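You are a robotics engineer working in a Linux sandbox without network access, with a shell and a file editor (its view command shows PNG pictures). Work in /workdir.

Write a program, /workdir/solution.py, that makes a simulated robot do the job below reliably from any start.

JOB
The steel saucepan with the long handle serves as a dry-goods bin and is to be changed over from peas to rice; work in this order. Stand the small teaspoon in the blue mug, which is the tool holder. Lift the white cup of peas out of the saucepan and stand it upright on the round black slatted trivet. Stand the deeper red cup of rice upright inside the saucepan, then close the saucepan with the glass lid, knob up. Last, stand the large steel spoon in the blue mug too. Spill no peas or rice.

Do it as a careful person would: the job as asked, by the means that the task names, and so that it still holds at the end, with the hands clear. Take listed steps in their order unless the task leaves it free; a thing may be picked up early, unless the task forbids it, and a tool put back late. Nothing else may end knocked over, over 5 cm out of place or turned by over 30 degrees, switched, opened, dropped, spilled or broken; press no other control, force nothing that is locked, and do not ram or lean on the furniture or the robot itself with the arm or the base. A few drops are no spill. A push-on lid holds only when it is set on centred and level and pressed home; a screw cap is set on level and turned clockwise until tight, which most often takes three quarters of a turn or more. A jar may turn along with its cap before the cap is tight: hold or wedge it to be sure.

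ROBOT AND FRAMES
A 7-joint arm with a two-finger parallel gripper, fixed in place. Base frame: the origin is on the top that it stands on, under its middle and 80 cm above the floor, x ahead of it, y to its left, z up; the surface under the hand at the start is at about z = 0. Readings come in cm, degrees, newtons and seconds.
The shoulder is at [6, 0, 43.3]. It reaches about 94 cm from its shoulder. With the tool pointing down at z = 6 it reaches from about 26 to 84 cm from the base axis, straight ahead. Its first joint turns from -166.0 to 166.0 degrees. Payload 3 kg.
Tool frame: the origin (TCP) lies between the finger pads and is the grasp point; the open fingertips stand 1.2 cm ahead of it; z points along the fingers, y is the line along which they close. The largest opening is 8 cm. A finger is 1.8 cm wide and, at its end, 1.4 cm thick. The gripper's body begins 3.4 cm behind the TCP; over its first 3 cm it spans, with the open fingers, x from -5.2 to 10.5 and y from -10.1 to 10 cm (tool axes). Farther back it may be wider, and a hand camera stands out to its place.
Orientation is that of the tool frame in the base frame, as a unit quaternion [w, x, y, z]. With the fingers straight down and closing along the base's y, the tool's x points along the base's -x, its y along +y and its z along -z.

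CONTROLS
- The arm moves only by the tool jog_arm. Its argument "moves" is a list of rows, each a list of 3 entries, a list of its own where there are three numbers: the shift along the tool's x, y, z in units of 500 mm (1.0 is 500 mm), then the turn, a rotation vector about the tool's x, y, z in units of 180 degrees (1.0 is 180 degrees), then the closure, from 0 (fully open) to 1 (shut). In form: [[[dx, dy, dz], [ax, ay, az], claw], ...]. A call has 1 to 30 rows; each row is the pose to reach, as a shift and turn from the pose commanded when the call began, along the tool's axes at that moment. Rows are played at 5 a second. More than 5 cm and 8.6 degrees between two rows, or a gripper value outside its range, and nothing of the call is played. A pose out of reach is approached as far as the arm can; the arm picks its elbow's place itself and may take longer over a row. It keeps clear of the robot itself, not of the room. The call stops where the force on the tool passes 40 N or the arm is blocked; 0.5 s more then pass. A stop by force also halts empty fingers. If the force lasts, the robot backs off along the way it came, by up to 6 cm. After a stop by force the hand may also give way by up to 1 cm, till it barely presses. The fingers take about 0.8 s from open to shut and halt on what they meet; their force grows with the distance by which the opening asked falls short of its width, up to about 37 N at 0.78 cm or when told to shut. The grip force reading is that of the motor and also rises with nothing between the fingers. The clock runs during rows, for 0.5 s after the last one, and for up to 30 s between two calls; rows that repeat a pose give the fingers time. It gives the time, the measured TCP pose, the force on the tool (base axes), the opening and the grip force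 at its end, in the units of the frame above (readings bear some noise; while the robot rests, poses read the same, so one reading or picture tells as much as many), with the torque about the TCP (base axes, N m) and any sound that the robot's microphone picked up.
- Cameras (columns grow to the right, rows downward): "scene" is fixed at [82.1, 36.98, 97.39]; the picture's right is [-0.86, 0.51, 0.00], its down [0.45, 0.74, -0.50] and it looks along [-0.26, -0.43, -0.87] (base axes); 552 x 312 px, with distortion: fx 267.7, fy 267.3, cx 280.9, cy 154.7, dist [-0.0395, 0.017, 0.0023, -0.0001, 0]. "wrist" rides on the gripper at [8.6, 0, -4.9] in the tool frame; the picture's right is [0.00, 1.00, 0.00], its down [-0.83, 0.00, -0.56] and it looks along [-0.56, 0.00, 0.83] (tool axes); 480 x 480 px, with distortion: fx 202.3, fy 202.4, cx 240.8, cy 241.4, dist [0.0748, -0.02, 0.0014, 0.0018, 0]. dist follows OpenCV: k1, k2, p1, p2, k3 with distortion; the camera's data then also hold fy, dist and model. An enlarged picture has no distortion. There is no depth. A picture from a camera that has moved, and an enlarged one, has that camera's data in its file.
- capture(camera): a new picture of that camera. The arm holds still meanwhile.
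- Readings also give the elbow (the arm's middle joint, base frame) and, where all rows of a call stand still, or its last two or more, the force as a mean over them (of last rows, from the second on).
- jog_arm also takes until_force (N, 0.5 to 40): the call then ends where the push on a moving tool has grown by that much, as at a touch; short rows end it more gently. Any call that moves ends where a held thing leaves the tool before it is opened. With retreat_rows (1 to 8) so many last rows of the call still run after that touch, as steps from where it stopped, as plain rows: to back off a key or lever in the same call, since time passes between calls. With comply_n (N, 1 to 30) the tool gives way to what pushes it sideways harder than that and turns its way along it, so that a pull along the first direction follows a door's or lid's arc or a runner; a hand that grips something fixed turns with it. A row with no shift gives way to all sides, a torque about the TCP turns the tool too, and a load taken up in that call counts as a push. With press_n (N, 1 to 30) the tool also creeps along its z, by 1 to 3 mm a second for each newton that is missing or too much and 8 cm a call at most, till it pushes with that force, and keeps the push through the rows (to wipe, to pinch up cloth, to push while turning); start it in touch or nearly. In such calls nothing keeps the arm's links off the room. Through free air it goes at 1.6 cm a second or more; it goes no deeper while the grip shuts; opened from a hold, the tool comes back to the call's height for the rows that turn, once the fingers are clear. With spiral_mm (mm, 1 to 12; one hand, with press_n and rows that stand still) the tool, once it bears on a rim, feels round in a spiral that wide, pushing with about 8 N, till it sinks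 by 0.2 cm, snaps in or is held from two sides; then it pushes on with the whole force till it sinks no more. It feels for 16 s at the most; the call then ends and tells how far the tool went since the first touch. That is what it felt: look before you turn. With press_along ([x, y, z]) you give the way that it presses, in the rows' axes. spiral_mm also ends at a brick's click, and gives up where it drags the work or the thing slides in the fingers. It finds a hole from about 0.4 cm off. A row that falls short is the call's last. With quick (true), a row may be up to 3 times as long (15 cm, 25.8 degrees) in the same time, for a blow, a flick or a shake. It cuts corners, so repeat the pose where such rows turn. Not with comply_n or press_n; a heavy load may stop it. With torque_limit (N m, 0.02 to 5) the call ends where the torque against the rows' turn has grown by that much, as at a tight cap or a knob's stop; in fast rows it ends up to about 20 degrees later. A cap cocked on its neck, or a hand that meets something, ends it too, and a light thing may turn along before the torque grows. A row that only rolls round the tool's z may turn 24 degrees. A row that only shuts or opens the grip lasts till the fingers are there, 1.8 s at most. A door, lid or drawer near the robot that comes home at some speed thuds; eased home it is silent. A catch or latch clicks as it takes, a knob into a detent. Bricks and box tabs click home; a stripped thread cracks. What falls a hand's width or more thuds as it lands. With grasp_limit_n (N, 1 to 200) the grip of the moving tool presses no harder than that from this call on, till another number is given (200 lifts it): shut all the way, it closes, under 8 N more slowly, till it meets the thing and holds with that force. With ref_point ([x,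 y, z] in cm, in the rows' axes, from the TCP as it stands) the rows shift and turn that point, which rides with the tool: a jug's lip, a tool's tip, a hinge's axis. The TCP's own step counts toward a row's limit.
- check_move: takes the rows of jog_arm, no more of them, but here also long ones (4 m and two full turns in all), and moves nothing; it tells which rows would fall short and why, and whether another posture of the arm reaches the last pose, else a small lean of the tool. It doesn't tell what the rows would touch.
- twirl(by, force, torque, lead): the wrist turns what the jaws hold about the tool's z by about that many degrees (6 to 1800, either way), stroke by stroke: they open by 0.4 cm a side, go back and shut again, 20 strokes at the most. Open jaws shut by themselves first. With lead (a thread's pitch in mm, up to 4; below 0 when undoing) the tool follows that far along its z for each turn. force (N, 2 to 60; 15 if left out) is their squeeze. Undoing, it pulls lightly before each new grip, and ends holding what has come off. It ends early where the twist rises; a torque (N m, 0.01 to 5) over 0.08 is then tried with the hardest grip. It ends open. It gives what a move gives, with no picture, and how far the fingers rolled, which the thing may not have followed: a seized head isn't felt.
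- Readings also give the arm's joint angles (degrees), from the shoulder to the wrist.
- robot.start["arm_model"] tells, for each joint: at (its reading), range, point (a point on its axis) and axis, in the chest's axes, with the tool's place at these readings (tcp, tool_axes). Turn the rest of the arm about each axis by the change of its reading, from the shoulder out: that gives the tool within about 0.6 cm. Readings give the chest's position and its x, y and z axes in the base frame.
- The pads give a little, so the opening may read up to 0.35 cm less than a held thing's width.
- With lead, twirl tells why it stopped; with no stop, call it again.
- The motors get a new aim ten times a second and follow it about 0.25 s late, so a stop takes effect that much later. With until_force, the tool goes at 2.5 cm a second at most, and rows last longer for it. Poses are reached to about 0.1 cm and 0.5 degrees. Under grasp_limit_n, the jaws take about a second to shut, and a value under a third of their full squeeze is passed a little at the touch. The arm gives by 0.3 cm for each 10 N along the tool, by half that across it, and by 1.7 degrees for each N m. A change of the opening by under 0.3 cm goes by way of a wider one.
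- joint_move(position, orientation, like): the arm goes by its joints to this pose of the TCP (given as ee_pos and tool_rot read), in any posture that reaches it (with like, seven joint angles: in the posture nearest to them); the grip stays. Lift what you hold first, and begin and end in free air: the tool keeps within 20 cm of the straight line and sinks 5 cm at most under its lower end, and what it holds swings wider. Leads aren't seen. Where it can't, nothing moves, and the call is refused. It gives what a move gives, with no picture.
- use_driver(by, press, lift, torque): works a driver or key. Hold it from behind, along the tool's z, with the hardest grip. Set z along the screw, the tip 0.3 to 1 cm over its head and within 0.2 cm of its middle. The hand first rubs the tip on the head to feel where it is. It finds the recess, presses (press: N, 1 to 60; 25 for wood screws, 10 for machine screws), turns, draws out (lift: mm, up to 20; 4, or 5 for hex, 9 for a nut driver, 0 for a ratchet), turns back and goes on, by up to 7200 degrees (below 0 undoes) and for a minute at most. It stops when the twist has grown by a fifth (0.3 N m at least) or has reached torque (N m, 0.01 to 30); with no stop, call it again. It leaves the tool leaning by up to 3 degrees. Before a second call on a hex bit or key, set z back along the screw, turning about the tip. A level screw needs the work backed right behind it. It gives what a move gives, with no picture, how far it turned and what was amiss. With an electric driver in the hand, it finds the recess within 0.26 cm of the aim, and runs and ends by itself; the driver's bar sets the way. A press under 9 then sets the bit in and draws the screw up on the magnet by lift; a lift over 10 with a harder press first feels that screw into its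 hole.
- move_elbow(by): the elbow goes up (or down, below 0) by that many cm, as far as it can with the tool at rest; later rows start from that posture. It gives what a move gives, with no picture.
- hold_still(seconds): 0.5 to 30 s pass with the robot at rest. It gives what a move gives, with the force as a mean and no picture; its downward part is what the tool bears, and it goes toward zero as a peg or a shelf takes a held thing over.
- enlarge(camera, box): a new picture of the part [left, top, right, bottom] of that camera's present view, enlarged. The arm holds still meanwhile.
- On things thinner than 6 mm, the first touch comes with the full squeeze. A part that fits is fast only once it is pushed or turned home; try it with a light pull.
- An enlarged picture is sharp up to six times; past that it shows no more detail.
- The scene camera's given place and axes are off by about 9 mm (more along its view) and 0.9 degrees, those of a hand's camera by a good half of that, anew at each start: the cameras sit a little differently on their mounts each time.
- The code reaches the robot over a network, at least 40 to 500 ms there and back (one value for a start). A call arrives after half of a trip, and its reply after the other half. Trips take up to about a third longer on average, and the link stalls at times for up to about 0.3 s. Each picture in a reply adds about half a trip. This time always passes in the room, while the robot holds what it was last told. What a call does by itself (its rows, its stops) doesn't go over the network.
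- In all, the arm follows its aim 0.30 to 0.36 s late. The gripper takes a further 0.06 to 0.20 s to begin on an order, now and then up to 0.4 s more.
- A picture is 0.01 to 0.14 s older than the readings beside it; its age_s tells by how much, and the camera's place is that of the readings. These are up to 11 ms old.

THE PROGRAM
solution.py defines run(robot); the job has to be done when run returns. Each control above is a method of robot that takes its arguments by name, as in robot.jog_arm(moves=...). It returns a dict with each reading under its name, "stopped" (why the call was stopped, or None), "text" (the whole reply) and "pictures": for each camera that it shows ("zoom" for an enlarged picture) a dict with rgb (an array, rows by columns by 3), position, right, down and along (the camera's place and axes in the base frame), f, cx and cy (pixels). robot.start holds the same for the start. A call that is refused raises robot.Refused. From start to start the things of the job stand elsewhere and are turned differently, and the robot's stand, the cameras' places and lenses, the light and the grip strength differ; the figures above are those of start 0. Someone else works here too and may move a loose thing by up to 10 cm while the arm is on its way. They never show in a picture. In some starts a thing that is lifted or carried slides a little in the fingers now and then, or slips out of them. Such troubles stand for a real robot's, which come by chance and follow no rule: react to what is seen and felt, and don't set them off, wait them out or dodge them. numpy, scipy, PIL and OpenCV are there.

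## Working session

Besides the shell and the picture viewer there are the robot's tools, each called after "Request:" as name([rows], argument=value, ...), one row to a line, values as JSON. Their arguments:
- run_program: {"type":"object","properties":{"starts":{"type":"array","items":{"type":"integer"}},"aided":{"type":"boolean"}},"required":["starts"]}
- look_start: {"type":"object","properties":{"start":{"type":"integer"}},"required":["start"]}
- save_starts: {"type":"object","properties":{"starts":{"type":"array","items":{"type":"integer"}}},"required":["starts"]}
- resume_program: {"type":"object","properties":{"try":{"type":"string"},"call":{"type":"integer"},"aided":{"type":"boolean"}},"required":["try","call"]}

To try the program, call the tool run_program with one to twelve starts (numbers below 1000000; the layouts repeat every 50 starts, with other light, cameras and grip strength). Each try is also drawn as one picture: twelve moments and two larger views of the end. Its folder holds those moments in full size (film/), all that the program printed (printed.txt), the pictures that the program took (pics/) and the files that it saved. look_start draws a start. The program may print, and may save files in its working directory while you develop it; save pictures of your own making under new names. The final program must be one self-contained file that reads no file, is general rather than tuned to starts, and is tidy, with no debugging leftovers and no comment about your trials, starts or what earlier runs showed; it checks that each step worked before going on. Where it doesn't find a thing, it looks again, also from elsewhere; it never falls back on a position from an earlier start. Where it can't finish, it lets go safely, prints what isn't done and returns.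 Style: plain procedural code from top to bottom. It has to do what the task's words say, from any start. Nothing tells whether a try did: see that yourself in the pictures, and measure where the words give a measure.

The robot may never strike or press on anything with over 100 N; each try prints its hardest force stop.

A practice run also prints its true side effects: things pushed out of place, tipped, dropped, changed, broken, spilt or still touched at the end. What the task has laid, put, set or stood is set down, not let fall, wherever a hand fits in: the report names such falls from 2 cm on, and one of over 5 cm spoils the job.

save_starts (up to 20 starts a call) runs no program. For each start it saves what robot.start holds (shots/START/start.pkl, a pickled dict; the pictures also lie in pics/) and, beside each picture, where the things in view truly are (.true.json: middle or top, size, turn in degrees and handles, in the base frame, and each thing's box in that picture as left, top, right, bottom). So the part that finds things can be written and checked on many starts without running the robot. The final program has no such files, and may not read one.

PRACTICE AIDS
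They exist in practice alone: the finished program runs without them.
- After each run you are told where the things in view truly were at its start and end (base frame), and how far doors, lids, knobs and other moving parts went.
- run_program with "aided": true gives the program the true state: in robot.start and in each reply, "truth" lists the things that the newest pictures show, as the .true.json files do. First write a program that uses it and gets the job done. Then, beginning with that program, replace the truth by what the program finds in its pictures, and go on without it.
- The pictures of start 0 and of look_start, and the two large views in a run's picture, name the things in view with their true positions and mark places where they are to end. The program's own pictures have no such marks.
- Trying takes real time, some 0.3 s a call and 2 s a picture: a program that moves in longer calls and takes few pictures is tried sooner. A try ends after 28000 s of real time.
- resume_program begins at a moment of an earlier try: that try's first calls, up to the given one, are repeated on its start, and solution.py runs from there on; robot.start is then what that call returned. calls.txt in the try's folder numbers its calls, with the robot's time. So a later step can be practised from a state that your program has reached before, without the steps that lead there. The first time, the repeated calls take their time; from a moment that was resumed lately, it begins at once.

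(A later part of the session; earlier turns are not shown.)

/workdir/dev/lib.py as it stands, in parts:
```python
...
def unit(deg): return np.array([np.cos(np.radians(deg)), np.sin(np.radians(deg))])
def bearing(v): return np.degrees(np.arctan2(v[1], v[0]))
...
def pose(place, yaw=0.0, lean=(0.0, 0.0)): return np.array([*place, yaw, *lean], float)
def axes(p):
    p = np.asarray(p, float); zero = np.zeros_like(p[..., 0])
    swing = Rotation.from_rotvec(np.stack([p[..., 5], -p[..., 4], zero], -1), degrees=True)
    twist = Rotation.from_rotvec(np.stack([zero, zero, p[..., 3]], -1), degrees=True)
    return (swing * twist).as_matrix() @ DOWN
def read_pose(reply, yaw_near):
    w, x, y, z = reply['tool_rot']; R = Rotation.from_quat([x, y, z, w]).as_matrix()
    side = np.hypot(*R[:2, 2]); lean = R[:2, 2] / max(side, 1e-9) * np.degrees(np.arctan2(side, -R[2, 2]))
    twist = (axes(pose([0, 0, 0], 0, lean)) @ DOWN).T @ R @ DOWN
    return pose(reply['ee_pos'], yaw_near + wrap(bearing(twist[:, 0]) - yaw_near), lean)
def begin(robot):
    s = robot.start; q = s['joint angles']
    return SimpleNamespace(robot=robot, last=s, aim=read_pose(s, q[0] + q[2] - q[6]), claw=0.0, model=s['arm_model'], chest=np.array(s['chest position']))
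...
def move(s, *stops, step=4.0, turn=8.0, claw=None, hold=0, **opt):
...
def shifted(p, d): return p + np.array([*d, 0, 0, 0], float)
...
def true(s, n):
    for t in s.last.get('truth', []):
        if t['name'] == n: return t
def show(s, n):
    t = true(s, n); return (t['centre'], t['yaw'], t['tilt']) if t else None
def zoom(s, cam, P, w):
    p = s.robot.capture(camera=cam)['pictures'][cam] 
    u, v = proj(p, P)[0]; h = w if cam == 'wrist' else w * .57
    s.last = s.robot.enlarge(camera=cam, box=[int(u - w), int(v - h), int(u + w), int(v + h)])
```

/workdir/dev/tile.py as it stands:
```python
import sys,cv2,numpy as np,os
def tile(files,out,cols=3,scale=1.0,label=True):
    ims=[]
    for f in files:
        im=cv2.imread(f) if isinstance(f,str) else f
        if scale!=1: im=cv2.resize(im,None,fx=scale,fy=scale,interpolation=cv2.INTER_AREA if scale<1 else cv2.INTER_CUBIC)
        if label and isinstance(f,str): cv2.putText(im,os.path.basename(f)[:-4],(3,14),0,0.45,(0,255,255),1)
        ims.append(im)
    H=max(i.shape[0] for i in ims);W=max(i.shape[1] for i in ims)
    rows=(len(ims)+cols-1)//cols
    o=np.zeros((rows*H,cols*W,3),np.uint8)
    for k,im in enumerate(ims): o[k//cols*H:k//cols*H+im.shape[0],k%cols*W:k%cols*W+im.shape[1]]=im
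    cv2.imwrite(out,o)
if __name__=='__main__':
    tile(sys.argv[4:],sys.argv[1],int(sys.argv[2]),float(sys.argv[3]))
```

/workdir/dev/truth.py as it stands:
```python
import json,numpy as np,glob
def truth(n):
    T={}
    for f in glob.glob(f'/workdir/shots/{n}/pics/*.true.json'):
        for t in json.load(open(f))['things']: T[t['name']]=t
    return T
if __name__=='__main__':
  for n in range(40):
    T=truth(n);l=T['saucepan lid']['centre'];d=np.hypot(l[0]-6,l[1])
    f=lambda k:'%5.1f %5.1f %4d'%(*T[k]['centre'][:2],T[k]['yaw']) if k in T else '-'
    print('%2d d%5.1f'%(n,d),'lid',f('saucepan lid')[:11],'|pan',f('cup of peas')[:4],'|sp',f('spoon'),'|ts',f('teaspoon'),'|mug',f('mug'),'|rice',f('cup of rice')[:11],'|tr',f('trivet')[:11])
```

Request:
run_program(starts=[14], aided=true)

```text
start 14: the program ran to its end; ended at 42 s after 13 calls; force stops 0; side effects: dessert spoon is still touched; picture: runs/018_start14/film.png
truly, at the start (base frame, cm): teaspoon middle [82.1, 0.0, 0.7], turned -79.0 degrees; mug middle [92.3, -25.1, 4.8], turned -92.0 degrees; cup of peas middle [77.0, -19.0, 4.3], turned 180.0 degrees; trivet middle [40.1, 2.4, 0.9], turned -8.0 degrees; cup of rice middle [59.5, -21.8, 4.3], turned 30.0 degrees; saucepan middle [77.0, -27.4, 4.9], turned -90.0 degrees; saucepan lid middle [114.0, 3.3, 2.9], turned 135.0 degrees; spoon middle [69.3, 4.2, 0.9], turned -125.0 degrees; skimmer middle [26.3, -38.5, 24.2], turned 149.0 degrees; quail egg middle [32.8, -46.3, 20.3], turned -171.0 degrees; aluminium pot middle [35.0, -41.5, 18.4], turned 180.0 degrees; quail egg middle [32.1, -44.4, 18.3], turned 93.0 degrees; quail egg middle [34.6, -44.6, 19.0], turned -111.0 degrees; quail egg middle [34.4,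 -41.9, 17.7], turned 29.0 degrees; quail egg middle [37.2, -40.8, 18.1], turned -32.0 degrees; quail egg middle [36.8, -45.9, 20.0], turned 25.0 degrees
truly, at the end (base frame, cm): teaspoon middle [82.1, 0.0, 0.7], turned -79.0 degrees; mug middle [92.3, -25.1, 4.8], turned -92.0 degrees; cup of peas middle [77.0, -19.0, 4.3], turned 180.0 degrees; trivet middle [40.1, 2.4, 0.9], turned -8.0 degrees; cup of rice middle [59.5, -21.8, 4.3], turned 30.0 degrees; saucepan middle [77.0, -27.4, 4.9], turned -90.0 degrees; saucepan lid middle [114.0, 3.3, 2.9], turned 135.0 degrees; spoon middle [83.9, 3.0, 5.1], turned 0.0 degrees; garlic bulb middle [108.0, -21.0, 4.4], turned -160.0 degrees
truly, parts that move: left burner knob turns from 0 (shut) to 160 (open) degrees: 0 at the start, 0 to 0 on the way, 0 at the end; right pot cupboard door turns from 0 (shut) to 108 (open) degrees: 0 at the start, 0 to 0 on the way, 0 at the end
True ([74.9, 3.0, 13.7], 6.0, 88) [-41.1, 54.2, 55.1, 92.9, -49.5, 60.4, -151.0]
True ([83.9, 3.0, 5.1], 0.0, 33)
time_s: 40.0
ee_pos: [75.99, 2.94, 9.91]
tool_rot: [-0.001, 0.923, 0.0, 0.384]
contact_force: [-0.8, -0.1, 0.4]
mean force: [0.02, -0.12, 0.01]
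ft_torque: [0.02, -0.02, -0.01]
grip_width: 1.15
finger_force: 44.2
joint angles: [-34.0, 62.6, 36.0, 93.8, -141.7, 19.2, -69.5]
elbow: [34.54, -13.34, 51.91]
joints allow a turn about the tool's z of: [230.0, -190.0]
chest position: [-0.0, 0.0, 43.3]
chest axes: [[1.0, 0.0, 0.0], [0.0, 1.0, 0.0], [0.0, 0.0, 1.0]]
([83.9, 3.0, 5.1], 0.0, 33) ([114.0, 3.3, 2.9], 135.0, 0) [ 76.00315565   3.           9.92779928 180.          45.
   0.        ]
```

```bash
cd /workdir; cat dev/lib.py > solution.py; cat >> solution.py <<'EOF'
def hinge(tip,yaw,pitch,lean):
    a=np.radians(pitch);d=unit(yaw)
    h=4.3+14.45*np.sin(a)-4.18*np.cos(a);l=17.7*np.cos(a)+1.28*np.sin(a)
    p=pose([*(np.array(tip)-d*l),h],yaw+180,d*lean)
    p[:3]-=1.08*axes(p)[:,2]
    return p
def run(robot):
    s=begin(robot);s.claw=1;s.aim=read_pose(robot.start,180)
    def rep(t):
        l=true(s,'saucepan lid');p=true(s,'spoon');a=np.radians(p['tilt'])
        tip=p['centre'][0]+9.45*np.cos(a)+.5*np.sin(a)
        print(t,'pitch',p['tilt'],p['centre'][2],'tip %.1f r %.2f'%(tip,l['centre'][0]-tip),l['centre'],l['tilt'],l['foot_top_z'],s.last.get('mean force'),'oor' if 'out of reach' in s.last['text'] else '')
        return np.array(l['centre'][:2])
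    c=rep('0')
    H=lambda x,a:hinge([x,c[1]],0,a,45)
    move(s,H(100,34),step=2,hold=2);rep('pre')
    x=c[0]-7.9
    move(s,H(x,34),step=0.5,hold=3);rep('in')
    for a in (28,22,17,13):
        x+=0.15
        move(s,H(x,a),step=0.5,turn=3,hold=2);rep(a)
    for k in (.5,1,2):
        move(s,H(x-k,13),step=0.2,hold=2);c=rep('pull%.1f'%k)
EOF
```

```text
(no output)
```

Request:
resume_program(try="018_start14", call=13, aided=true)

```text
start 14: the program ran to its end; ended at 60 s after 9 calls; force stops 0; side effects: dessert spoon is still touched; picture: runs/019_start14/film.png
truly, at the start (base frame, cm): teaspoon middle [82.1, 0.0, 0.7], turned -79.0 degrees; mug middle [92.3, -25.1, 4.8], turned -92.0 degrees; cup of peas middle [77.0, -19.0, 4.3], turned 180.0 degrees; trivet middle [40.1, 2.4, 0.9], turned -8.0 degrees; cup of rice middle [59.5, -21.8, 4.3], turned 30.0 degrees; saucepan middle [77.0, -27.4, 4.9], turned -90.0 degrees; saucepan lid middle [114.0, 3.3, 2.9], turned 135.0 degrees; spoon middle [69.3, 4.2, 0.9], turned -125.0 degrees; skimmer middle [26.3, -38.5, 24.2], turned 149.0 degrees; quail egg middle [32.8, -46.3, 20.3], turned -171.0 degrees; aluminium pot middle [35.0, -41.5, 18.4], turned 180.0 degrees; quail egg middle [32.1, -44.4, 18.3], turned 93.0 degrees; quail egg middle [34.6, -44.6, 19.0], turned -111.0 degrees; quail egg middle [34.4, -41.9, 17.7], turned 29.0 degrees; quail egg middle [37.2, -40.8, 18.1], turned -32.0 degrees; quail egg middle [36.8, -45.9, 20.0], turned 25.0 degrees
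truly, at the end (base frame, cm): teaspoon middle [82.1, 0.0, 0.7], turned -79.0 degrees; mug middle [92.3, -25.1, 4.8], turned -92.0 degrees; cup of peas middle [77.0, -19.0, 4.3], turned 180.0 degrees; trivet middle [40.1, 2.4, 0.9], turned -8.0 degrees; cup of rice middle [59.5, -21.8, 4.3], turned 30.0 degrees; saucepan middle [77.0, -27.4, 4.9], turned -90.0 degrees; saucepan lid middle [115.3, 3.2, 2.9], turned 134.0 degrees; spoon middle [95.4, 3.1, 2.4], turned 0.0 degrees; garlic bulb middle [108.0, -21.0, 4.4], turned -160.0 degrees; mortar middle [95.0, -38.0, 4.3], turned 180.0 degrees; wooden board middle [118.0, -25.0, 0.9], turned -178.0 degrees; right pot cupboard door middle [68.6, 9.1, -34.5], turned to 0.0 degrees (shut 0.0, open 108.0); carrot middle [118.0, -31.0, 3.4], turned -172.0 degrees
truly, parts that move: left burner knob turns from 0 (shut) to 160 (open) degrees: 0 at the start, 0 to 0 on the way, 0 at the end; right pot cupboard door turns from 0 (shut) to 108 (open) degrees: 0 at the start, 0 to 0 on the way, 0 at the end
0 pitch 33 5.1 tip 92.2 r 21.80 [114.0, 3.3, 2.9] 0 [0.0, 5.8] [-0.05, -0.07, 0.09] 
pre pitch 32 5.2 tip 100.3 r 13.72 [114.0, 3.3, 2.9] 0 [0.0, 5.8] [0.55, -0.22, -0.34] 
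in pitch 33 5.0 tip 106.1 r 8.60 [114.7, 3.2, 2.9] 0 [0.0, 5.9] [-0.87, 0.41, 0.25] 
28 pitch 27 4.3 tip 106.2 r 8.65 [114.9, 3.2, 2.9] 0 [0.0, 5.9] [-1.15, -0.17, 0.85] 
22 pitch 22 3.6 tip 106.3 r 8.65 [115.0, 3.2, 3.0] 0 [0.0, 6.0] [-1.55, -0.12, 1.15] 
17 pitch 17 2.9 tip 106.6 r 8.52 [115.1, 3.2, 3.0] 1 [-0.1, 6.1] [-1.27, -0.36, 0.8] 
13 pitch 13 2.4 tip 106.7 r 8.58 [115.3, 3.2, 3.1] 1 [-0.1, 6.2] [-1.32, 0.1, 0.75] 
pull0.5 pitch 13 2.4 tip 106.2 r 9.08 [115.3, 3.2, 2.9] 0 [0.0, 5.8] [-0.04, -0.19, -0.29] 
pull1.0 pitch 13 2.5 tip 105.7 r 9.58 [115.3, 3.2, 2.9] 0 [0.0, 5.8] [0.11, -0.01, -1.01] 
pull2.0 pitch 13 2.4 tip 104.7 r 10.58 [115.3, 3.2, 2.9] 0 [0.0, 5.8] [-0.11, 0.12, -0.56]
```

```bash
cd /workdir; cat dev/lib.py > solution.py; cat >> solution.py <<'EOF'
def hinge(tip,yaw,pitch,lean):
    a=np.radians(pitch);d=unit(yaw)
    h=4.3+14.45*np.sin(a)-4.18*np.cos(a);l=17.7*np.cos(a)+1.28*np.sin(a)
    p=pose([*(np.array(tip)-d*l),h],yaw+180,d*lean)
    p[:3]-=1.08*axes(p)[:,2]
    return p
def run(robot):
    s=begin(robot);s.claw=1;s.aim=read_pose(robot.start,180)
    def rep(t):
        l=true(s,'saucepan lid');p=true(s,'spoon');a=np.radians(p['tilt'])
        tip=p['centre'][0]+9.45*np.cos(a)+.5*np.sin(a)
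        print(t,'pitch',p['tilt'],p['centre'][2],'tip %.1f r %.2f'%(tip,l['centre'][0]-tip),l['centre'],l['tilt'],l['foot_top_z'],s.last.get('mean force'),'oor' if 'out of reach' in s.last['text'] else '')
        return np.array(l['centre'][:2])
    c=rep('0')
    H=lambda x,a:hinge([x,c[1]],0,a,45)
    move(s,H(96,31),step=2,hold=2);rep('pre')
    x=c[0]-5
    move(s,H(x,31),step=15,hold=3,quick=True);rep('jab')
    print(s.last['time_s'],s.last['joint angles'])
    zoom(s,'wrist',[x,c[1],0.5],46)
    for a in (22,13,6):
        move(s,H(x,a),step=0.5,turn=3,hold=2);rep(a)
    for k in (1,2,4,6):
        move(s,H(x-k,6),step=0.3,hold=2);rep('pull%.1f'%k)
EOF
sed -i 's/u, v = proj(p, P)\[0\]; h = w if cam == .wrist. else w \* .57/u, v = proj(p, P)[0]; h = w if cam == "wrist" else w * .57; H, W = p["rgb"].shape[:2]; u = np.clip(u, w, W - w); v = np.clip(v, h, H - h)/' dev/lib.py solution.py; grep -n "u, v" solution.py
```

```text
57:    u, v = proj(p, P)[0]; h = w if cam == "wrist" else w * .57; H, W = p["rgb"].shape[:2]; u = np.clip(u, w, W - w); v = np.clip(v, h, H - h)
```

Request:
resume_program(try="018_start14", call=13, aided=true)

```text
start 14: the program ran to its end; ended at 61 s after 11 calls; force stops 0; side effects: dessert spoon is still touched; picture: runs/020_start14/film.png
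truly, at the start (base frame, cm): teaspoon middle [82.1, 0.0, 0.7], turned -79.0 degrees; mug middle [92.3, -25.1, 4.8], turned -92.0 degrees; cup of peas middle [77.0, -19.0, 4.3], turned 180.0 degrees; trivet middle [40.1, 2.4, 0.9], turned -8.0 degrees; cup of rice middle [59.5, -21.8, 4.3], turned 30.0 degrees; saucepan middle [77.0, -27.4, 4.9], turned -90.0 degrees; saucepan lid middle [114.0, 3.3, 2.9], turned 135.0 degrees; spoon middle [69.3, 4.2, 0.9], turned -125.0 degrees; skimmer middle [26.3, -38.5, 24.2], turned 149.0 degrees; quail egg middle [32.8, -46.3, 20.3], turned -171.0 degrees; aluminium pot middle [35.0, -41.5, 18.4], turned 180.0 degrees; quail egg middle [32.1, -44.4, 18.3], turned 93.0 degrees; quail egg middle [34.6, -44.6, 19.0], turned -111.0 degrees; quail egg middle [34.4, -41.9, 17.7], turned 29.0 degrees; quail egg middle [37.2, -40.8, 18.1], turned -32.0 degrees; quail egg middle [36.8, -45.9, 20.0], turned 25.0 degrees
truly, at the end (base frame, cm): teaspoon middle [82.1, 0.0, 0.7], turned -79.0 degrees; mug middle [92.3, -25.1, 4.8], turned -92.0 degrees; cup of peas middle [77.0, -19.0, 4.3], turned 180.0 degrees; trivet middle [40.1, 2.4, 0.9], turned -8.0 degrees; cup of rice middle [59.5, -21.8, 4.3], turned 30.0 degrees; saucepan middle [77.0, -27.4, 4.9], turned -90.0 degrees; saucepan lid middle [117.1, 3.0, 2.9], turned 136.0 degrees; spoon middle [93.6, 3.3, 1.7], turned -1.0 degrees; garlic bulb middle [108.0, -21.0, 4.4], turned -160.0 degrees; right pot cupboard door middle [68.6, 9.1, -34.5], turned to 0.0 degrees (shut 0.0, open 108.0); mortar middle [95.0, -38.0, 4.3], turned 180.0 degrees; wooden board middle [118.0, -25.0, 0.9], turned -178.0 degrees
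truly, parts that move: right pot cupboard door turns from 0 (shut) to 108 (open) degrees: 0 at the start, 0 to 0 on the way, 0 at the end; left pot cupboard door turns from 0 (shut) to 108 (open) degrees: 0 at the start, 0 to 0 on the way, 0 at the end
0 pitch 33 5.1 tip 92.2 r 21.80 [114.0, 3.3, 2.9] 0 [0.0, 5.8] [-0.05, -0.07, 0.09] 
pre pitch 30 4.7 tip 96.0 r 17.97 [114.0, 3.3, 2.9] 0 [0.0, 5.8] [0.28, -0.26, -0.11] 
jab pitch 31 4.7 tip 108.9 r 8.04 [116.9, 3.0, 3.1] 1 [-0.1, 6.2] [0.34, -0.26, 0.49] 
44.7 [-17.7, 92.0, 38.9, 42.0, -84.9, 15.3, -136.1]
22 pitch 21 3.5 tip 109.1 r 7.90 [117.0, 3.0, 3.1] 1 [-0.1, 6.2] [-0.52, -0.03, 0.82] 
13 pitch 13 2.4 tip 108.9 r 8.08 [117.0, 3.1, 3.1] 1 [-0.1, 6.3] [-0.17, -0.43, 0.16] 
6 pitch 7 1.6 tip 109.0 r 8.06 [117.1, 3.1, 3.2] 2 [-0.2, 6.5] [-0.83, -0.67, 0.49] 
pull1.0 pitch 7 1.6 tip 108.0 r 9.06 [117.1, 3.0, 2.9] 0 [0.0, 5.8] [0.04, 0.08, -0.29] 
pull2.0 pitch 7 1.6 tip 107.0 r 10.06 [117.1, 3.0, 2.9] 0 [0.0, 5.8] [-0.18, -0.25, -0.23] 
pull4.0 pitch 7 1.6 tip 104.8 r 12.26 [117.1, 3.0, 2.9] 0 [0.0, 5.8] [-0.09, 0.05, -0.29] 
pull6.0 pitch 7 1.7 tip 103.0 r 14.06 [117.1, 3.0, 2.9] 0 [0.0, 5.8] [-0.22, -0.09, -0.52]
```

```bash
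cd /workdir
cat dev/lib.py > solution.py; cat >> solution.py <<'EOF'
def hinge(tip,yaw,pitch,lean):
    a=np.radians(pitch);d=unit(yaw)
    h=4.3+14.45*np.sin(a)-4.18*np.cos(a);l=17.7*np.cos(a)+1.28*np.sin(a)
    p=pose([*(np.array(tip)-d*l),h],yaw+180,d*lean)
    p[:3]-=1.08*axes(p)[:,2]
    return p
def run(robot):
    s=begin(robot);s.claw=1;s.aim=read_pose(robot.start,180)
    def rep(t):
        l=true(s,'saucepan lid');p=true(s,'spoon');a=np.radians(p['tilt'])
        tip=p['centre'][0]+9.45*np.cos(a)+.5*np.sin(a)
        print(t,'pitch',p['tilt'],p['centre'][2],'tip %.1f r %.2f'%(tip,l['centre'][0]-tip),l['centre'],l['tilt'],s.last.get('mean force'),'oor' if 'out of reach' in s.last['text'] else '')
        return np.array(l['centre'][:2])
    c=rep('0')
    H=lambda x,a,l=45,z=0:shifted(hinge([x,c[1]],0,a,l),[0,0,z])
    move(s,H(100,35,45,4),H(100,50,30,4),H(c[0]-7.3,50,30,4),step=2,hold=2);rep('pre')
    move(s,H(c[0]-7.3,50,30,0.3),step=0.5,hold=3);rep('on')
    for k in (7.7,8.1,8.5,8.9,9.5):
        move(s,H(c[0]-k,50,30,0.3),step=0.2,hold=2);rep('pull%.1f'%k)
    move(s,H(90,45,35,4),H(90,45,35,0),step=2);move(s,claw=0.5,hold=4);move(s,pose([70,3,25],180,[10,0]));move(s,pose([50,3,25],0))
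    s.last=robot.capture(camera='scene');t=true(s,'trivet');c=np.array(t['centre'][:2])
    move(s,pose([c[0],c[1],14],0),claw=1)
    zoom(s,'wrist',[c[0]-4,c[1],1],110)
    move(s,pose([c[0]+11.5,c[1],8],0),pose([c[0]+11.5,c[1],1.8],0),hold=4);print('free',s.last['mean force'])
    for k in (9,8,7,6):
        move(s,pose([c[0]+k,c[1],1.8],0),step=0.2);print(k,s.last['contact_force'],show(s,'trivet'))
        move(s,hold=5);print(s.last['mean force'])
    move(s,pose([c[0]+12,c[1],3],0),pose([c[0]+12,c[1],15],0,[-20,0]));zoom(s,'wrist',[c[0]-4,c[1],1],110)
EOF
```

```text
(no output)
```

Request:
resume_program(try="018_start14", call=13, aided=true)

```text
start 14: the program ran to its end; ended at 93 s after 28 calls; force stops 0; side effects: none; picture: runs/021_start14/film.png
truly, at the start (base frame, cm): teaspoon middle [82.1, 0.0, 0.7], turned -79.0 degrees; mug middle [92.3, -25.1, 4.8], turned -92.0 degrees; cup of peas middle [77.0, -19.0, 4.3], turned 180.0 degrees; trivet middle [40.1, 2.4, 0.9], turned -8.0 degrees; cup of rice middle [59.5, -21.8, 4.3], turned 30.0 degrees; saucepan middle [77.0, -27.4, 4.9], turned -90.0 degrees; saucepan lid middle [114.0, 3.3, 2.9], turned 135.0 degrees; spoon middle [69.3, 4.2, 0.9], turned -125.0 degrees; skimmer middle [26.3, -38.5, 24.2], turned 149.0 degrees; quail egg middle [32.8, -46.3, 20.3], turned -171.0 degrees; aluminium pot middle [35.0, -41.5, 18.4], turned 180.0 degrees; quail egg middle [32.1, -44.4, 18.3], turned 93.0 degrees; quail egg middle [34.6, -44.6, 19.0], turned -111.0 degrees; quail egg middle [34.4, -41.9, 17.7], turned 29.0 degrees; quail egg middle [37.2, -40.8, 18.1], turned -32.0 degrees; quail egg middle [36.8, -45.9, 20.0], turned 25.0 degrees
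truly, at the end (base frame, cm): teaspoon middle [82.1, 0.0, 0.7], turned -79.0 degrees; mug middle [92.3, -25.1, 4.8], turned -92.0 degrees; cup of peas middle [77.0, -19.0, 4.3], turned 180.0 degrees; trivet middle [36.4, 2.5, 0.9], turned -9.0 degrees; cup of rice middle [59.5, -21.8, 4.3], turned 30.0 degrees; saucepan middle [77.0, -27.4, 4.9], turned -90.0 degrees; saucepan lid middle [114.0, 3.3, 2.9], turned 135.0 degrees; spoon middle [80.6, 3.2, 0.9], turned -1.0 degrees
truly, parts that move: left burner knob turns from 0 (shut) to 160 (open) degrees: 0 at the start, 0 to 0 on the way, 0 at the end; top counter unit drawer slides from 0 (shut) to 475 (open) mm: 0 at the start, 0 to 0 on the way, 0 at the end; right pot cupboard door turns from 0 (shut) to 108 (open) degrees: 0 at the start, 0 to 0 on the way, 0 at the end; second counter unit drawer slides from 0 (shut) to 475 (open) mm: 0 at the start, 0 to 0 on the way, 0 at the end
0 pitch 33 5.1 tip 92.2 r 21.80 [114.0, 3.3, 2.9] 0 [-0.05, -0.07, 0.09] 
pre pitch 48 11.2 tip 107.0 r 7.01 [114.0, 3.3, 2.9] 0 [0.36, -0.62, -0.41] 
on pitch 41 8.1 tip 108.6 r 5.44 [114.0, 3.3, 2.9] 0 [-1.19, -0.19, 1.28] 
pull7.7 pitch 41 8.1 tip 108.0 r 6.04 [114.0, 3.3, 2.9] 0 [-0.3, 0.26, -0.35] 
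pull8.1 pitch 41 8.1 tip 107.7 r 6.34 [114.0, 3.3, 2.9] 0 [0.2, -0.1, -0.54] 
pull8.5 pitch 41 8.2 tip 107.3 r 6.74 [114.0, 3.3, 2.9] 0 [-0.12, -0.02, -0.74] 
pull8.9 pitch 41 8.1 tip 106.9 r 7.14 [114.0, 3.3, 2.9] 0 [0.03, 0.02, -0.82] 
pull9.5 pitch 41 8.1 tip 106.4 r 7.64 [114.0, 3.3, 2.9] 0 [-0.04, -0.2, -0.09] 
free [0.24, -0.11, -0.34]
9 [2.1, -0.4, 1.1] ([39.4, 2.4, 0.9], -9.0, 0)
[1.84, 0.01, 0.62]
8 [2.8, 1.2, 1.5] ([38.4, 2.4, 0.9], -9.0, 0)
[1.3, 0.17, 0.51]
7 [2.4, -0.2, -0.4] ([37.3, 2.5, 0.9], -9.0, 0)
[1.68, 0.33, -0.16]
6 [2.8, 0.2, 1.7] ([36.4, 2.5, 0.9], -9.0, 0)
[2.0, -0.15, 0.54]
```

```bash
cd /workdir; ls runs/021_start14/pics; python3 - <<'EOF'
import glob,cv2,numpy as np,sys
sys.path.insert(0,'dev')
from tile import tile
fs=sorted(glob.glob('runs/021_start14/pics/*zoom.png'))
tile([(255*(cv2.imread(f)/255.)**0.5).astype(np.uint8) for f in fs],'dev/a.png',2,1.4)
EOF
```

```text
037_scene.json
037_scene.png
039_wrist.json
039_wrist.png
040_zoom.json
040_zoom.png
054_wrist.json
054_wrist.png
055_zoom.json
055_zoom.png
```

View /workdir/dev/a.png

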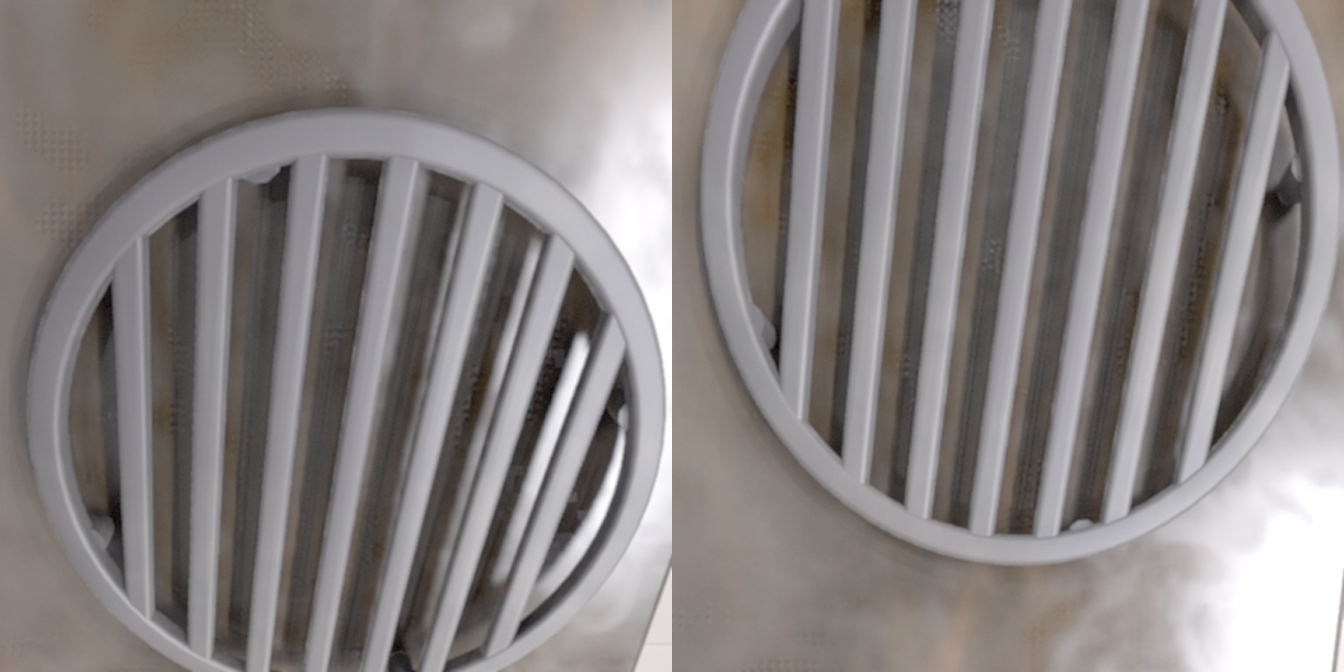

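```bash
cd /workdir; cat dev/lib.py > solution.py; cat >> solution.py <<'EOF'
def hinge(tip,yaw,pitch,lean):
    a=np.radians(pitch);d=unit(yaw)
    h=4.3+14.45*np.sin(a)-4.18*np.cos(a);l=17.7*np.cos(a)+1.28*np.sin(a)
    p=pose([*(np.array(tip)-d*l),h],yaw+180,d*lean)
    p[:3]-=1.08*axes(p)[:,2]
    return p
def run(robot):
    s=begin(robot);s.claw=1;s.aim=read_pose(robot.start,180)
    def rep(t,pr=True):
        l=true(s,'saucepan lid');p=true(s,'spoon');a=np.radians(p['tilt'])
        tip=np.array(p['centre'][:2])+unit(p['yaw'])*(9.45*np.cos(a)+.5*np.sin(a))
        B=tip-1.3*unit(p['yaw']);c=np.array(l['centre'][:2])
        if pr:print(t,'p',p['tilt'],'r %.2f'%(np.linalg.norm(c-B)-1.3),c,l['foot_top_z'][1],'w',s.last['grip_width'],'oor' if 'out of reach' in s.last['text'] else '')
        return c
    c=rep('0')
    move(s,hinge([101,3],0,33,45),step=2)
    for side,phi,psi in ((-1,25,0),(1,35,0),(-1,45,0),(1,45,15),(-1,55,15)):
        rad=bearing(c-[6,0]);yaw=rad-side*psi
        U=lambda f:unit(rad-side*f)
        P=c+8.05*U(phi)
        H=lambda f,r,a:hinge(P-(8.05+r+1.3)*U(f)+1.3*unit(yaw),yaw,a,45)
        print('--',side,phi,psi)
        move(s,H(phi,12,33),step=1.5,grasp_limit_n=200)
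        move(s,H(phi,8.5,33),step=.6,hold=1);rep('in')
        move(s,H(phi,8.4,26),H(phi,8.3,19),H(phi,8.3,12),step=.7,hold=1);rep('up')
        move(s,*[H(f,8.25,12) for f in np.linspace(phi,0,8)],step=.8,hold=1);rep('sw')
        move(s,H(0,12,12),step=1,hold=1);c=rep('out',False)
        move(s,hold=3,grasp_limit_n=2.5)
        move(s,H(0,12,19),H(0,12,26),H(0,12,34),step=.7,hold=1)
EOF
```

```text
(no output)
```

Request:
resume_program(try="018_start14", call=13, aided=true)

```text
start 14: the program ran to its end; ended at 127 s after 36 calls; force stops 0; side effects: dessert spoon is still touched; picture: runs/022_start14/film.png
truly, at the start (base frame, cm): teaspoon middle [82.1, 0.0, 0.7], turned -79.0 degrees; mug middle [92.3, -25.1, 4.8], turned -92.0 degrees; cup of peas middle [77.0, -19.0, 4.3], turned 180.0 degrees; trivet middle [40.1, 2.4, 0.9], turned -8.0 degrees; cup of rice middle [59.5, -21.8, 4.3], turned 30.0 degrees; saucepan middle [77.0, -27.4, 4.9], turned -90.0 degrees; saucepan lid middle [114.0, 3.3, 2.9], turned 135.0 degrees; spoon middle [69.3, 4.2, 0.9], turned -125.0 degrees; skimmer middle [26.3, -38.5, 24.2], turned 149.0 degrees; quail egg middle [32.8, -46.3, 20.3], turned -171.0 degrees; aluminium pot middle [35.0, -41.5, 18.4], turned 180.0 degrees; quail egg middle [32.1, -44.4, 18.3], turned 93.0 degrees; quail egg middle [34.6, -44.6, 19.0], turned -111.0 degrees; quail egg middle [34.4, -41.9, 17.7], turned 29.0 degrees; quail egg middle [37.2, -40.8, 18.1], turned -32.0 degrees; quail egg middle [36.8, -45.9, 20.0], turned 25.0 degrees
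truly, at the end (base frame, cm): teaspoon middle [82.1, 0.0, 0.7], turned -79.0 degrees; mug middle [92.3, -25.1, 4.8], turned -92.0 degrees; cup of peas middle [75.6, -21.0, 4.3], turned -177.0 degrees; trivet middle [40.1, 2.4, 0.9], turned -8.0 degrees; cup of rice middle [59.5, -21.8, 4.3], turned 30.0 degrees; saucepan middle [76.0, -29.4, 4.9], turned -87.0 degrees; saucepan lid middle [115.5, 3.5, 2.9], turned 136.0 degrees; spoon middle [92.2, 7.7, 5.0], turned 17.0 degrees; garlic bulb middle [108.0, -21.0, 4.4], turned -160.0 degrees; mortar middle [95.0, -38.0, 4.3], turned 180.0 degrees
truly, parts that move: right pot cupboard door turns from 0 (shut) to 108 (open) degrees: 0 at the start, 0 to 0 on the way, 0 at the end
0 p 33 r 21.80 [114.    3.3] 5.8 w 1.19 
-- -1 25 0
in p 32 r 9.04 [114.5   3.4] 5.8 w 1.19 
up p 13 r 9.09 [114.6   3.4] 5.8 w 1.19 
sw p 12 r 10.11 [114.6   3.4] 5.8 w 1.19 
-- 1 35 0
in p 32 r 8.95 [115.1   3.2] 5.8 w 1.18 
up p 12 r 8.98 [115.2   3.1] 5.8 w 1.18 
sw p 12 r 11.02 [115.2   3.1] 5.8 w 1.18 
-- -1 45 0
in p 32 r 9.04 [115.5   3.4] 5.8 w 1.17 
up p 15 r 8.90 [115.5   3.4] 5.8 w 1.14 
sw p 15 r 11.98 [115.5   3.5] 5.8 w 1.14 
-- 1 45 15
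in p 32 r 9.70 [115.5   3.5] 5.8 w 1.17 oor
up p 31 r 9.49 [115.5   3.5] 5.8 w 1.17 oor
sw p 28 r 9.30 [115.5   3.5] 5.8 w 1.17 oor
-- -1 55 15
in p 31 r 11.77 [115.5   3.5] 5.8 w 1.16 oor
up p 31 r 11.69 [115.5   3.5] 5.8 w 1.16 oor
sw p 31 r 11.75 [115.5   3.5] 5.8 w 1.16 oor
```

```bash
cd /workdir
cat dev/lib.py > solution.py; cat >> solution.py <<'EOF'
def run(robot):
    s=begin(robot)
    move(s,pose([55,5,32]))
    t=true(s,'spoon');c=np.array(t['centre'][:2]);d=unit(t['yaw']);yaw=t['yaw']+180
    g=c+d*0.5
    move(s,pose([*g,12],yaw),claw=0.6,grasp_limit_n=200);move(s,pose([*g,1.5],yaw))
    move(s,claw=1,hold=4);print(s.last['grip_width'])
    move(s,pose([*g,4],yaw),pose([70,6,4],0),pose([70,6,1.5],0),step=2);move(s,claw=.5,hold=3);move(s,pose([70,6,10],0))
    move(s,pose([66,6,12],180),pose([66,6,10],180,[38,0]),claw=.2)
    s.last=robot.capture(camera='scene');print(show(s,'spoon'))
    move(s,hold=1);print(s.last['text'])
EOF
```

```text
(no output)
```

Request:
run_program(starts=[14], aided=true)

```text
start 14: the program ran to its end; ended at 24 s after 11 calls; force stops 0; side effects: none; picture: runs/023_start14/film.png
truly, at the start (base frame, cm): teaspoon middle [82.1, 0.0, 0.7], turned -79.0 degrees; mug middle [92.3, -25.1, 4.8], turned -92.0 degrees; cup of peas middle [77.0, -19.0, 4.3], turned 180.0 degrees; trivet middle [40.1, 2.4, 0.9], turned -8.0 degrees; cup of rice middle [59.5, -21.8, 4.3], turned 30.0 degrees; saucepan middle [77.0, -27.4, 4.9], turned -90.0 degrees; saucepan lid middle [114.0, 3.3, 2.9], turned 135.0 degrees; spoon middle [69.3, 4.2, 0.9], turned -125.0 degrees; skimmer middle [26.3, -38.5, 24.2], turned 149.0 degrees; quail egg middle [32.8, -46.3, 20.3], turned -171.0 degrees; aluminium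 pot middle [35.0, -41.5, 18.4], turned 180.0 degrees; quail egg middle [32.1, -44.4, 18.3], turned 93.0 degrees; quail egg middle [34.6, -44.6, 19.0], turned -111.0 degrees; quail egg middle [34.4, -41.9, 17.7], turned 29.0 degrees; quail egg middle [37.2, -40.8, 18.1], turned -32.0 degrees; quail egg middle [36.8, -45.9, 20.0], turned 25.0 degrees
truly, at the end (base frame, cm): teaspoon middle [82.1, 0.0, 0.7], turned -79.0 degrees; mug middle [92.3, -25.1, 4.8], turned -92.0 degrees; cup of peas middle [77.0, -19.0, 4.3], turned 180.0 degrees; trivet middle [40.1, 2.4, 0.9], turned -8.0 degrees; cup of rice middle [59.5, -21.8, 4.3], turned 30.0 degrees; saucepan middle [77.0, -27.4, 4.9], turned -90.0 degrees; saucepan lid middle [114.0, 3.3, 2.9], turned 135.0 degrees; spoon middle [70.6, 6.0, 0.9], turned 180.0 degrees; right pot cupboard door middle [68.6, 9.1, -34.5], turned to 0.0 degrees (shut 0.0, open 108.0)
truly, parts that move: left burner knob turns from 0 (shut) to 160 (open) degrees: 0 at the start, 0 to 0 on the way, 0 at the end; right pot cupboard door turns from 0 (shut) to 108 (open) degrees: 0 at the start, 0 to 0 on the way, 0 at the end
0.57
([70.6, 6.0, 0.9], 180.0, 0)
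time_s: 23.9
ee_pos: [66.07, 6.15, 10.02]
tool_rot: [-0.001, 0.946, -0.001, 0.324]
contact_force: [0.2, 0.0, -0.7]
mean force: [-0.03, 0.12, 0.13]
ft_torque: [-0.02, 0.01, 0.02]
grip_width: 6.38
finger_force: 0.0
joint angles: [-37.7, 52.7, 38.4, 114.0, -137.4, 24.4, -67.4]
elbow: [32.4, -13.8, 57.46]
joints allow a turn about the tool's z of: [230.0, -190.0]
chest position: [-0.0, 0.0, 43.3]
chest axes: [[1.0, 0.0, 0.0], [0.0, 1.0, 0.0], [0.0, 0.0, 1.0]]
```

```bash
cd /workdir; cat dev/lib.py > solution.py; cat >> solution.py <<'EOF'
def run(robot):
    s=begin(robot);s.claw=.2;s.aim=read_pose(robot.start,180)
    def rep(t,pr=True):
        l=true(s,'saucepan lid');p=true(s,'spoon');a=np.radians(p['tilt'])
        end=np.array(p['centre'][:2])-unit(p['yaw'])*9.45*np.cos(a);c=np.array(l['centre'][:2])
        if pr:print(t,p['centre'],p['yaw'],p['tilt'],'r %.2f'%(np.linalg.norm(c-end)),c,l['foot_top_z'][1],'w',s.last['grip_width'],s.last.get('mean force'),'oor' if 'out of reach' in s.last['text'] else '')
        return c
    xb=9.0;L=xb+9.45
    x=70.6-xb
    move(s,pose([x,6,4],180,[38,0]),pose([x,6,1.7],180,[38,0]),step=1.5,hold=2)
    move(s,claw=1,hold=5,grasp_limit_n=25);c=rep('grip')
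    zoom(s,'wrist',[65,6,1],100)
    move(s,pose([x+5,c[1],4],180,[38,0]),hold=2);rep('air')
    x=c[0]-8.3-L
    move(s,pose([x-2,c[1],4],180,[38,0]),pose([x-2,c[1],1.75],180,[38,0]),hold=2);rep('pre')
    move(s,pose([x,c[1],1.75],180,[38,0]),step=.5,hold=2);rep('in')
    zoom(s,'wrist',[c[0]-8,c[1],1],60)
    for z in (2.5,3.5):
        move(s,pose([x,c[1],z],180,[38,0]),step=.4,hold=2);rep('z%.1f'%z)
    print(s.last['joint angles'])
    for z in (1.7,1.4,1.1):
        move(s,pose([x,c[1],z],180,[38,0]),step=.4,hold=2);rep('z%.1f'%z)
    move(s,pose([x+4,c[1],1.7],180,[38,0]),step=.4,hold=2);rep('far');print(s.last['text'])
EOF
```

```text
(no output)
```

Request:
resume_program(try="023_start14", call=11, aided=true)

```text
start 14: the program ran to its end; ended at 47 s after 15 calls; force stops 1, the hardest at 40 N; side effects: none; picture: runs/024_start14/film.png
truly, at the start (base frame, cm): teaspoon middle [82.1, 0.0, 0.7], turned -79.0 degrees; mug middle [92.3, -25.1, 4.8], turned -92.0 degrees; cup of peas middle [77.0, -19.0, 4.3], turned 180.0 degrees; trivet middle [40.1, 2.4, 0.9], turned -8.0 degrees; cup of rice middle [59.5, -21.8, 4.3], turned 30.0 degrees; saucepan middle [77.0, -27.4, 4.9], turned -90.0 degrees; saucepan lid middle [114.0, 3.3, 2.9], turned 135.0 degrees; spoon middle [69.3, 4.2, 0.9], turned -125.0 degrees; skimmer middle [26.3, -38.5, 24.2], turned 149.0 degrees; quail egg middle [32.8, -46.3, 20.3], turned -171.0 degrees; aluminium pot middle [35.0, -41.5, 18.4], turned 180.0 degrees; quail egg middle [32.1, -44.4, 18.3], turned 93.0 degrees; quail egg middle [34.6, -44.6, 19.0], turned -111.0 degrees; quail egg middle [34.4, -41.9, 17.7], turned 29.0 degrees; quail egg middle [37.2, -40.8, 18.1], turned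 -32.0 degrees; quail egg middle [36.8, -45.9, 20.0], turned 25.0 degrees
truly, at the end (base frame, cm): teaspoon middle [82.3, 0.0, 0.7], turned -81.0 degrees; mug middle [92.3, -25.1, 4.8], turned -92.0 degrees; cup of peas middle [77.0, -19.0, 4.3], turned 180.0 degrees; trivet middle [40.1, 2.4, 0.9], turned -8.0 degrees; cup of rice middle [59.5, -21.8, 4.3], turned 30.0 degrees; saucepan middle [77.0, -27.4, 4.9], turned -90.0 degrees; saucepan lid middle [114.0, 3.3, 2.9], turned 135.0 degrees; spoon middle [74.0, 6.7, 0.9], turned -172.0 degrees; garlic bulb middle [108.0, -21.0, 4.4], turned -160.0 degrees; right pot cupboard door middle [68.6, 9.1, -34.5], turned to 0.0 degrees (shut 0.0, open 108.0); wooden board middle [118.0, -25.0, 0.9], turned -178.0 degrees; mortar middle [95.0, -38.0, 4.3], turned 180.0 degrees; carrot middle [118.0, -31.0, 3.4], turned -172.0 degrees; left pot cupboard door middle [113.4, 9.1, -34.5], turned to 0.0 degrees (shut 0.0, open 108.0)
truly, parts that move: left burner knob turns from 0 (shut) to 160 (open) degrees: 0 at the start, 0 to 0 on the way, 0 at the end; right pot cupboard door turns from 0 (shut) to 108 (open) degrees: 0 at the start, 0 to 0 on the way, 0 at the end; left pot cupboard door turns from 0 (shut) to 108 (open) degrees: 0 at the start, 0 to 0 on the way, 0 at the end
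grip [72.5, 6.8, 0.9] -175.0 14 r 32.65 [114.    3.3] 5.8 w 0.0 [0.06, 0.01, 0.13] 
air [74.0, 6.7, 0.9] -172.0 14 r 31.27 [114.    3.3] 5.8 w 0.0 [0.16, -0.06, 0.04] 
pre [74.0, 6.7, 0.9] -172.0 14 r 31.27 [114.    3.3] 5.8 w 0.0 [0.3, -0.22, 0.0] 
in [74.0, 6.7, 0.9] -172.0 14 r 31.27 [114.    3.3] 5.8 w 0.0 [0.19, -0.37, 0.11] 
z2.5 [74.0, 6.7, 0.9] -172.0 14 r 31.27 [114.    3.3] 5.8 w 0.0 [0.18, 0.16, 0.05] 
z3.5 [74.0, 6.7, 0.9] -172.0 14 r 31.27 [114.    3.3] 5.8 w 0.0 [0.0, 0.09, 0.03] 
[-20.3, 86.7, 32.0, 55.9, -87.2, 14.5, -126.5]
z1.7 [74.0, 6.7, 0.9] -172.0 14 r 31.27 [114.    3.3] 5.8 w 0.0 [-0.1, 0.17, 0.2] 
z1.4 [74.0, 6.7, 0.9] -172.0 14 r 31.27 [114.    3.3] 5.8 w 0.0 [-0.68, 0.0, 2.02] 
z1.1 [74.0, 6.7, 0.9] -172.0 14 r 31.27 [114.    3.3] 5.8 w 0.0 [-1.28, 1.06, 5.57] 
far [74.0, 6.7, 0.9] -172.0 14 r 31.27 [114.    3.3] 5.8 w 0.0 None 
time_s: 47.1
ee_pos: [87.36, 2.97, 1.51]
tool_rot: [0.001, 0.946, 0.0, 0.326]
contact_force: [0.6, -2.4, 3.9]
ft_torque: [-0.03, -0.02, 0.02]
grip_width: 0.0
finger_force: 33.8
joint angles: [-19.2, 91.5, 32.7, 50.2, -84.9, 14.3, -130.7]
elbow: [37.24, -6.08, 35.45]
joints allow a turn about the tool's z of: [250.0, -70.0]
chest position: [-0.0, 0.0, 43.3]
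chest axes: [[1.0, 0.0, 0.0001], [0.0, 1.0, 0.0], [-0.0001, 0.0, 1.0]]
stops so far: 1, the hardest at 40 N
stopped in row 3: the force on the tool passed its limit at 40 N (the readings are from after the stop); the commanded pose is now the measured one
```

```bash
cd /workdir; ls runs/024_start14/pics; python3 dev/tile.py dev/a.png 2 1.3 $(ls runs/024_start14/pics/*.png | sed -n 1,4p)
```

```text
019_wrist.json
019_wrist.png
020_zoom.json
020_zoom.png
025_wrist.json
025_wrist.png
026_zoom.json
026_zoom.png
```

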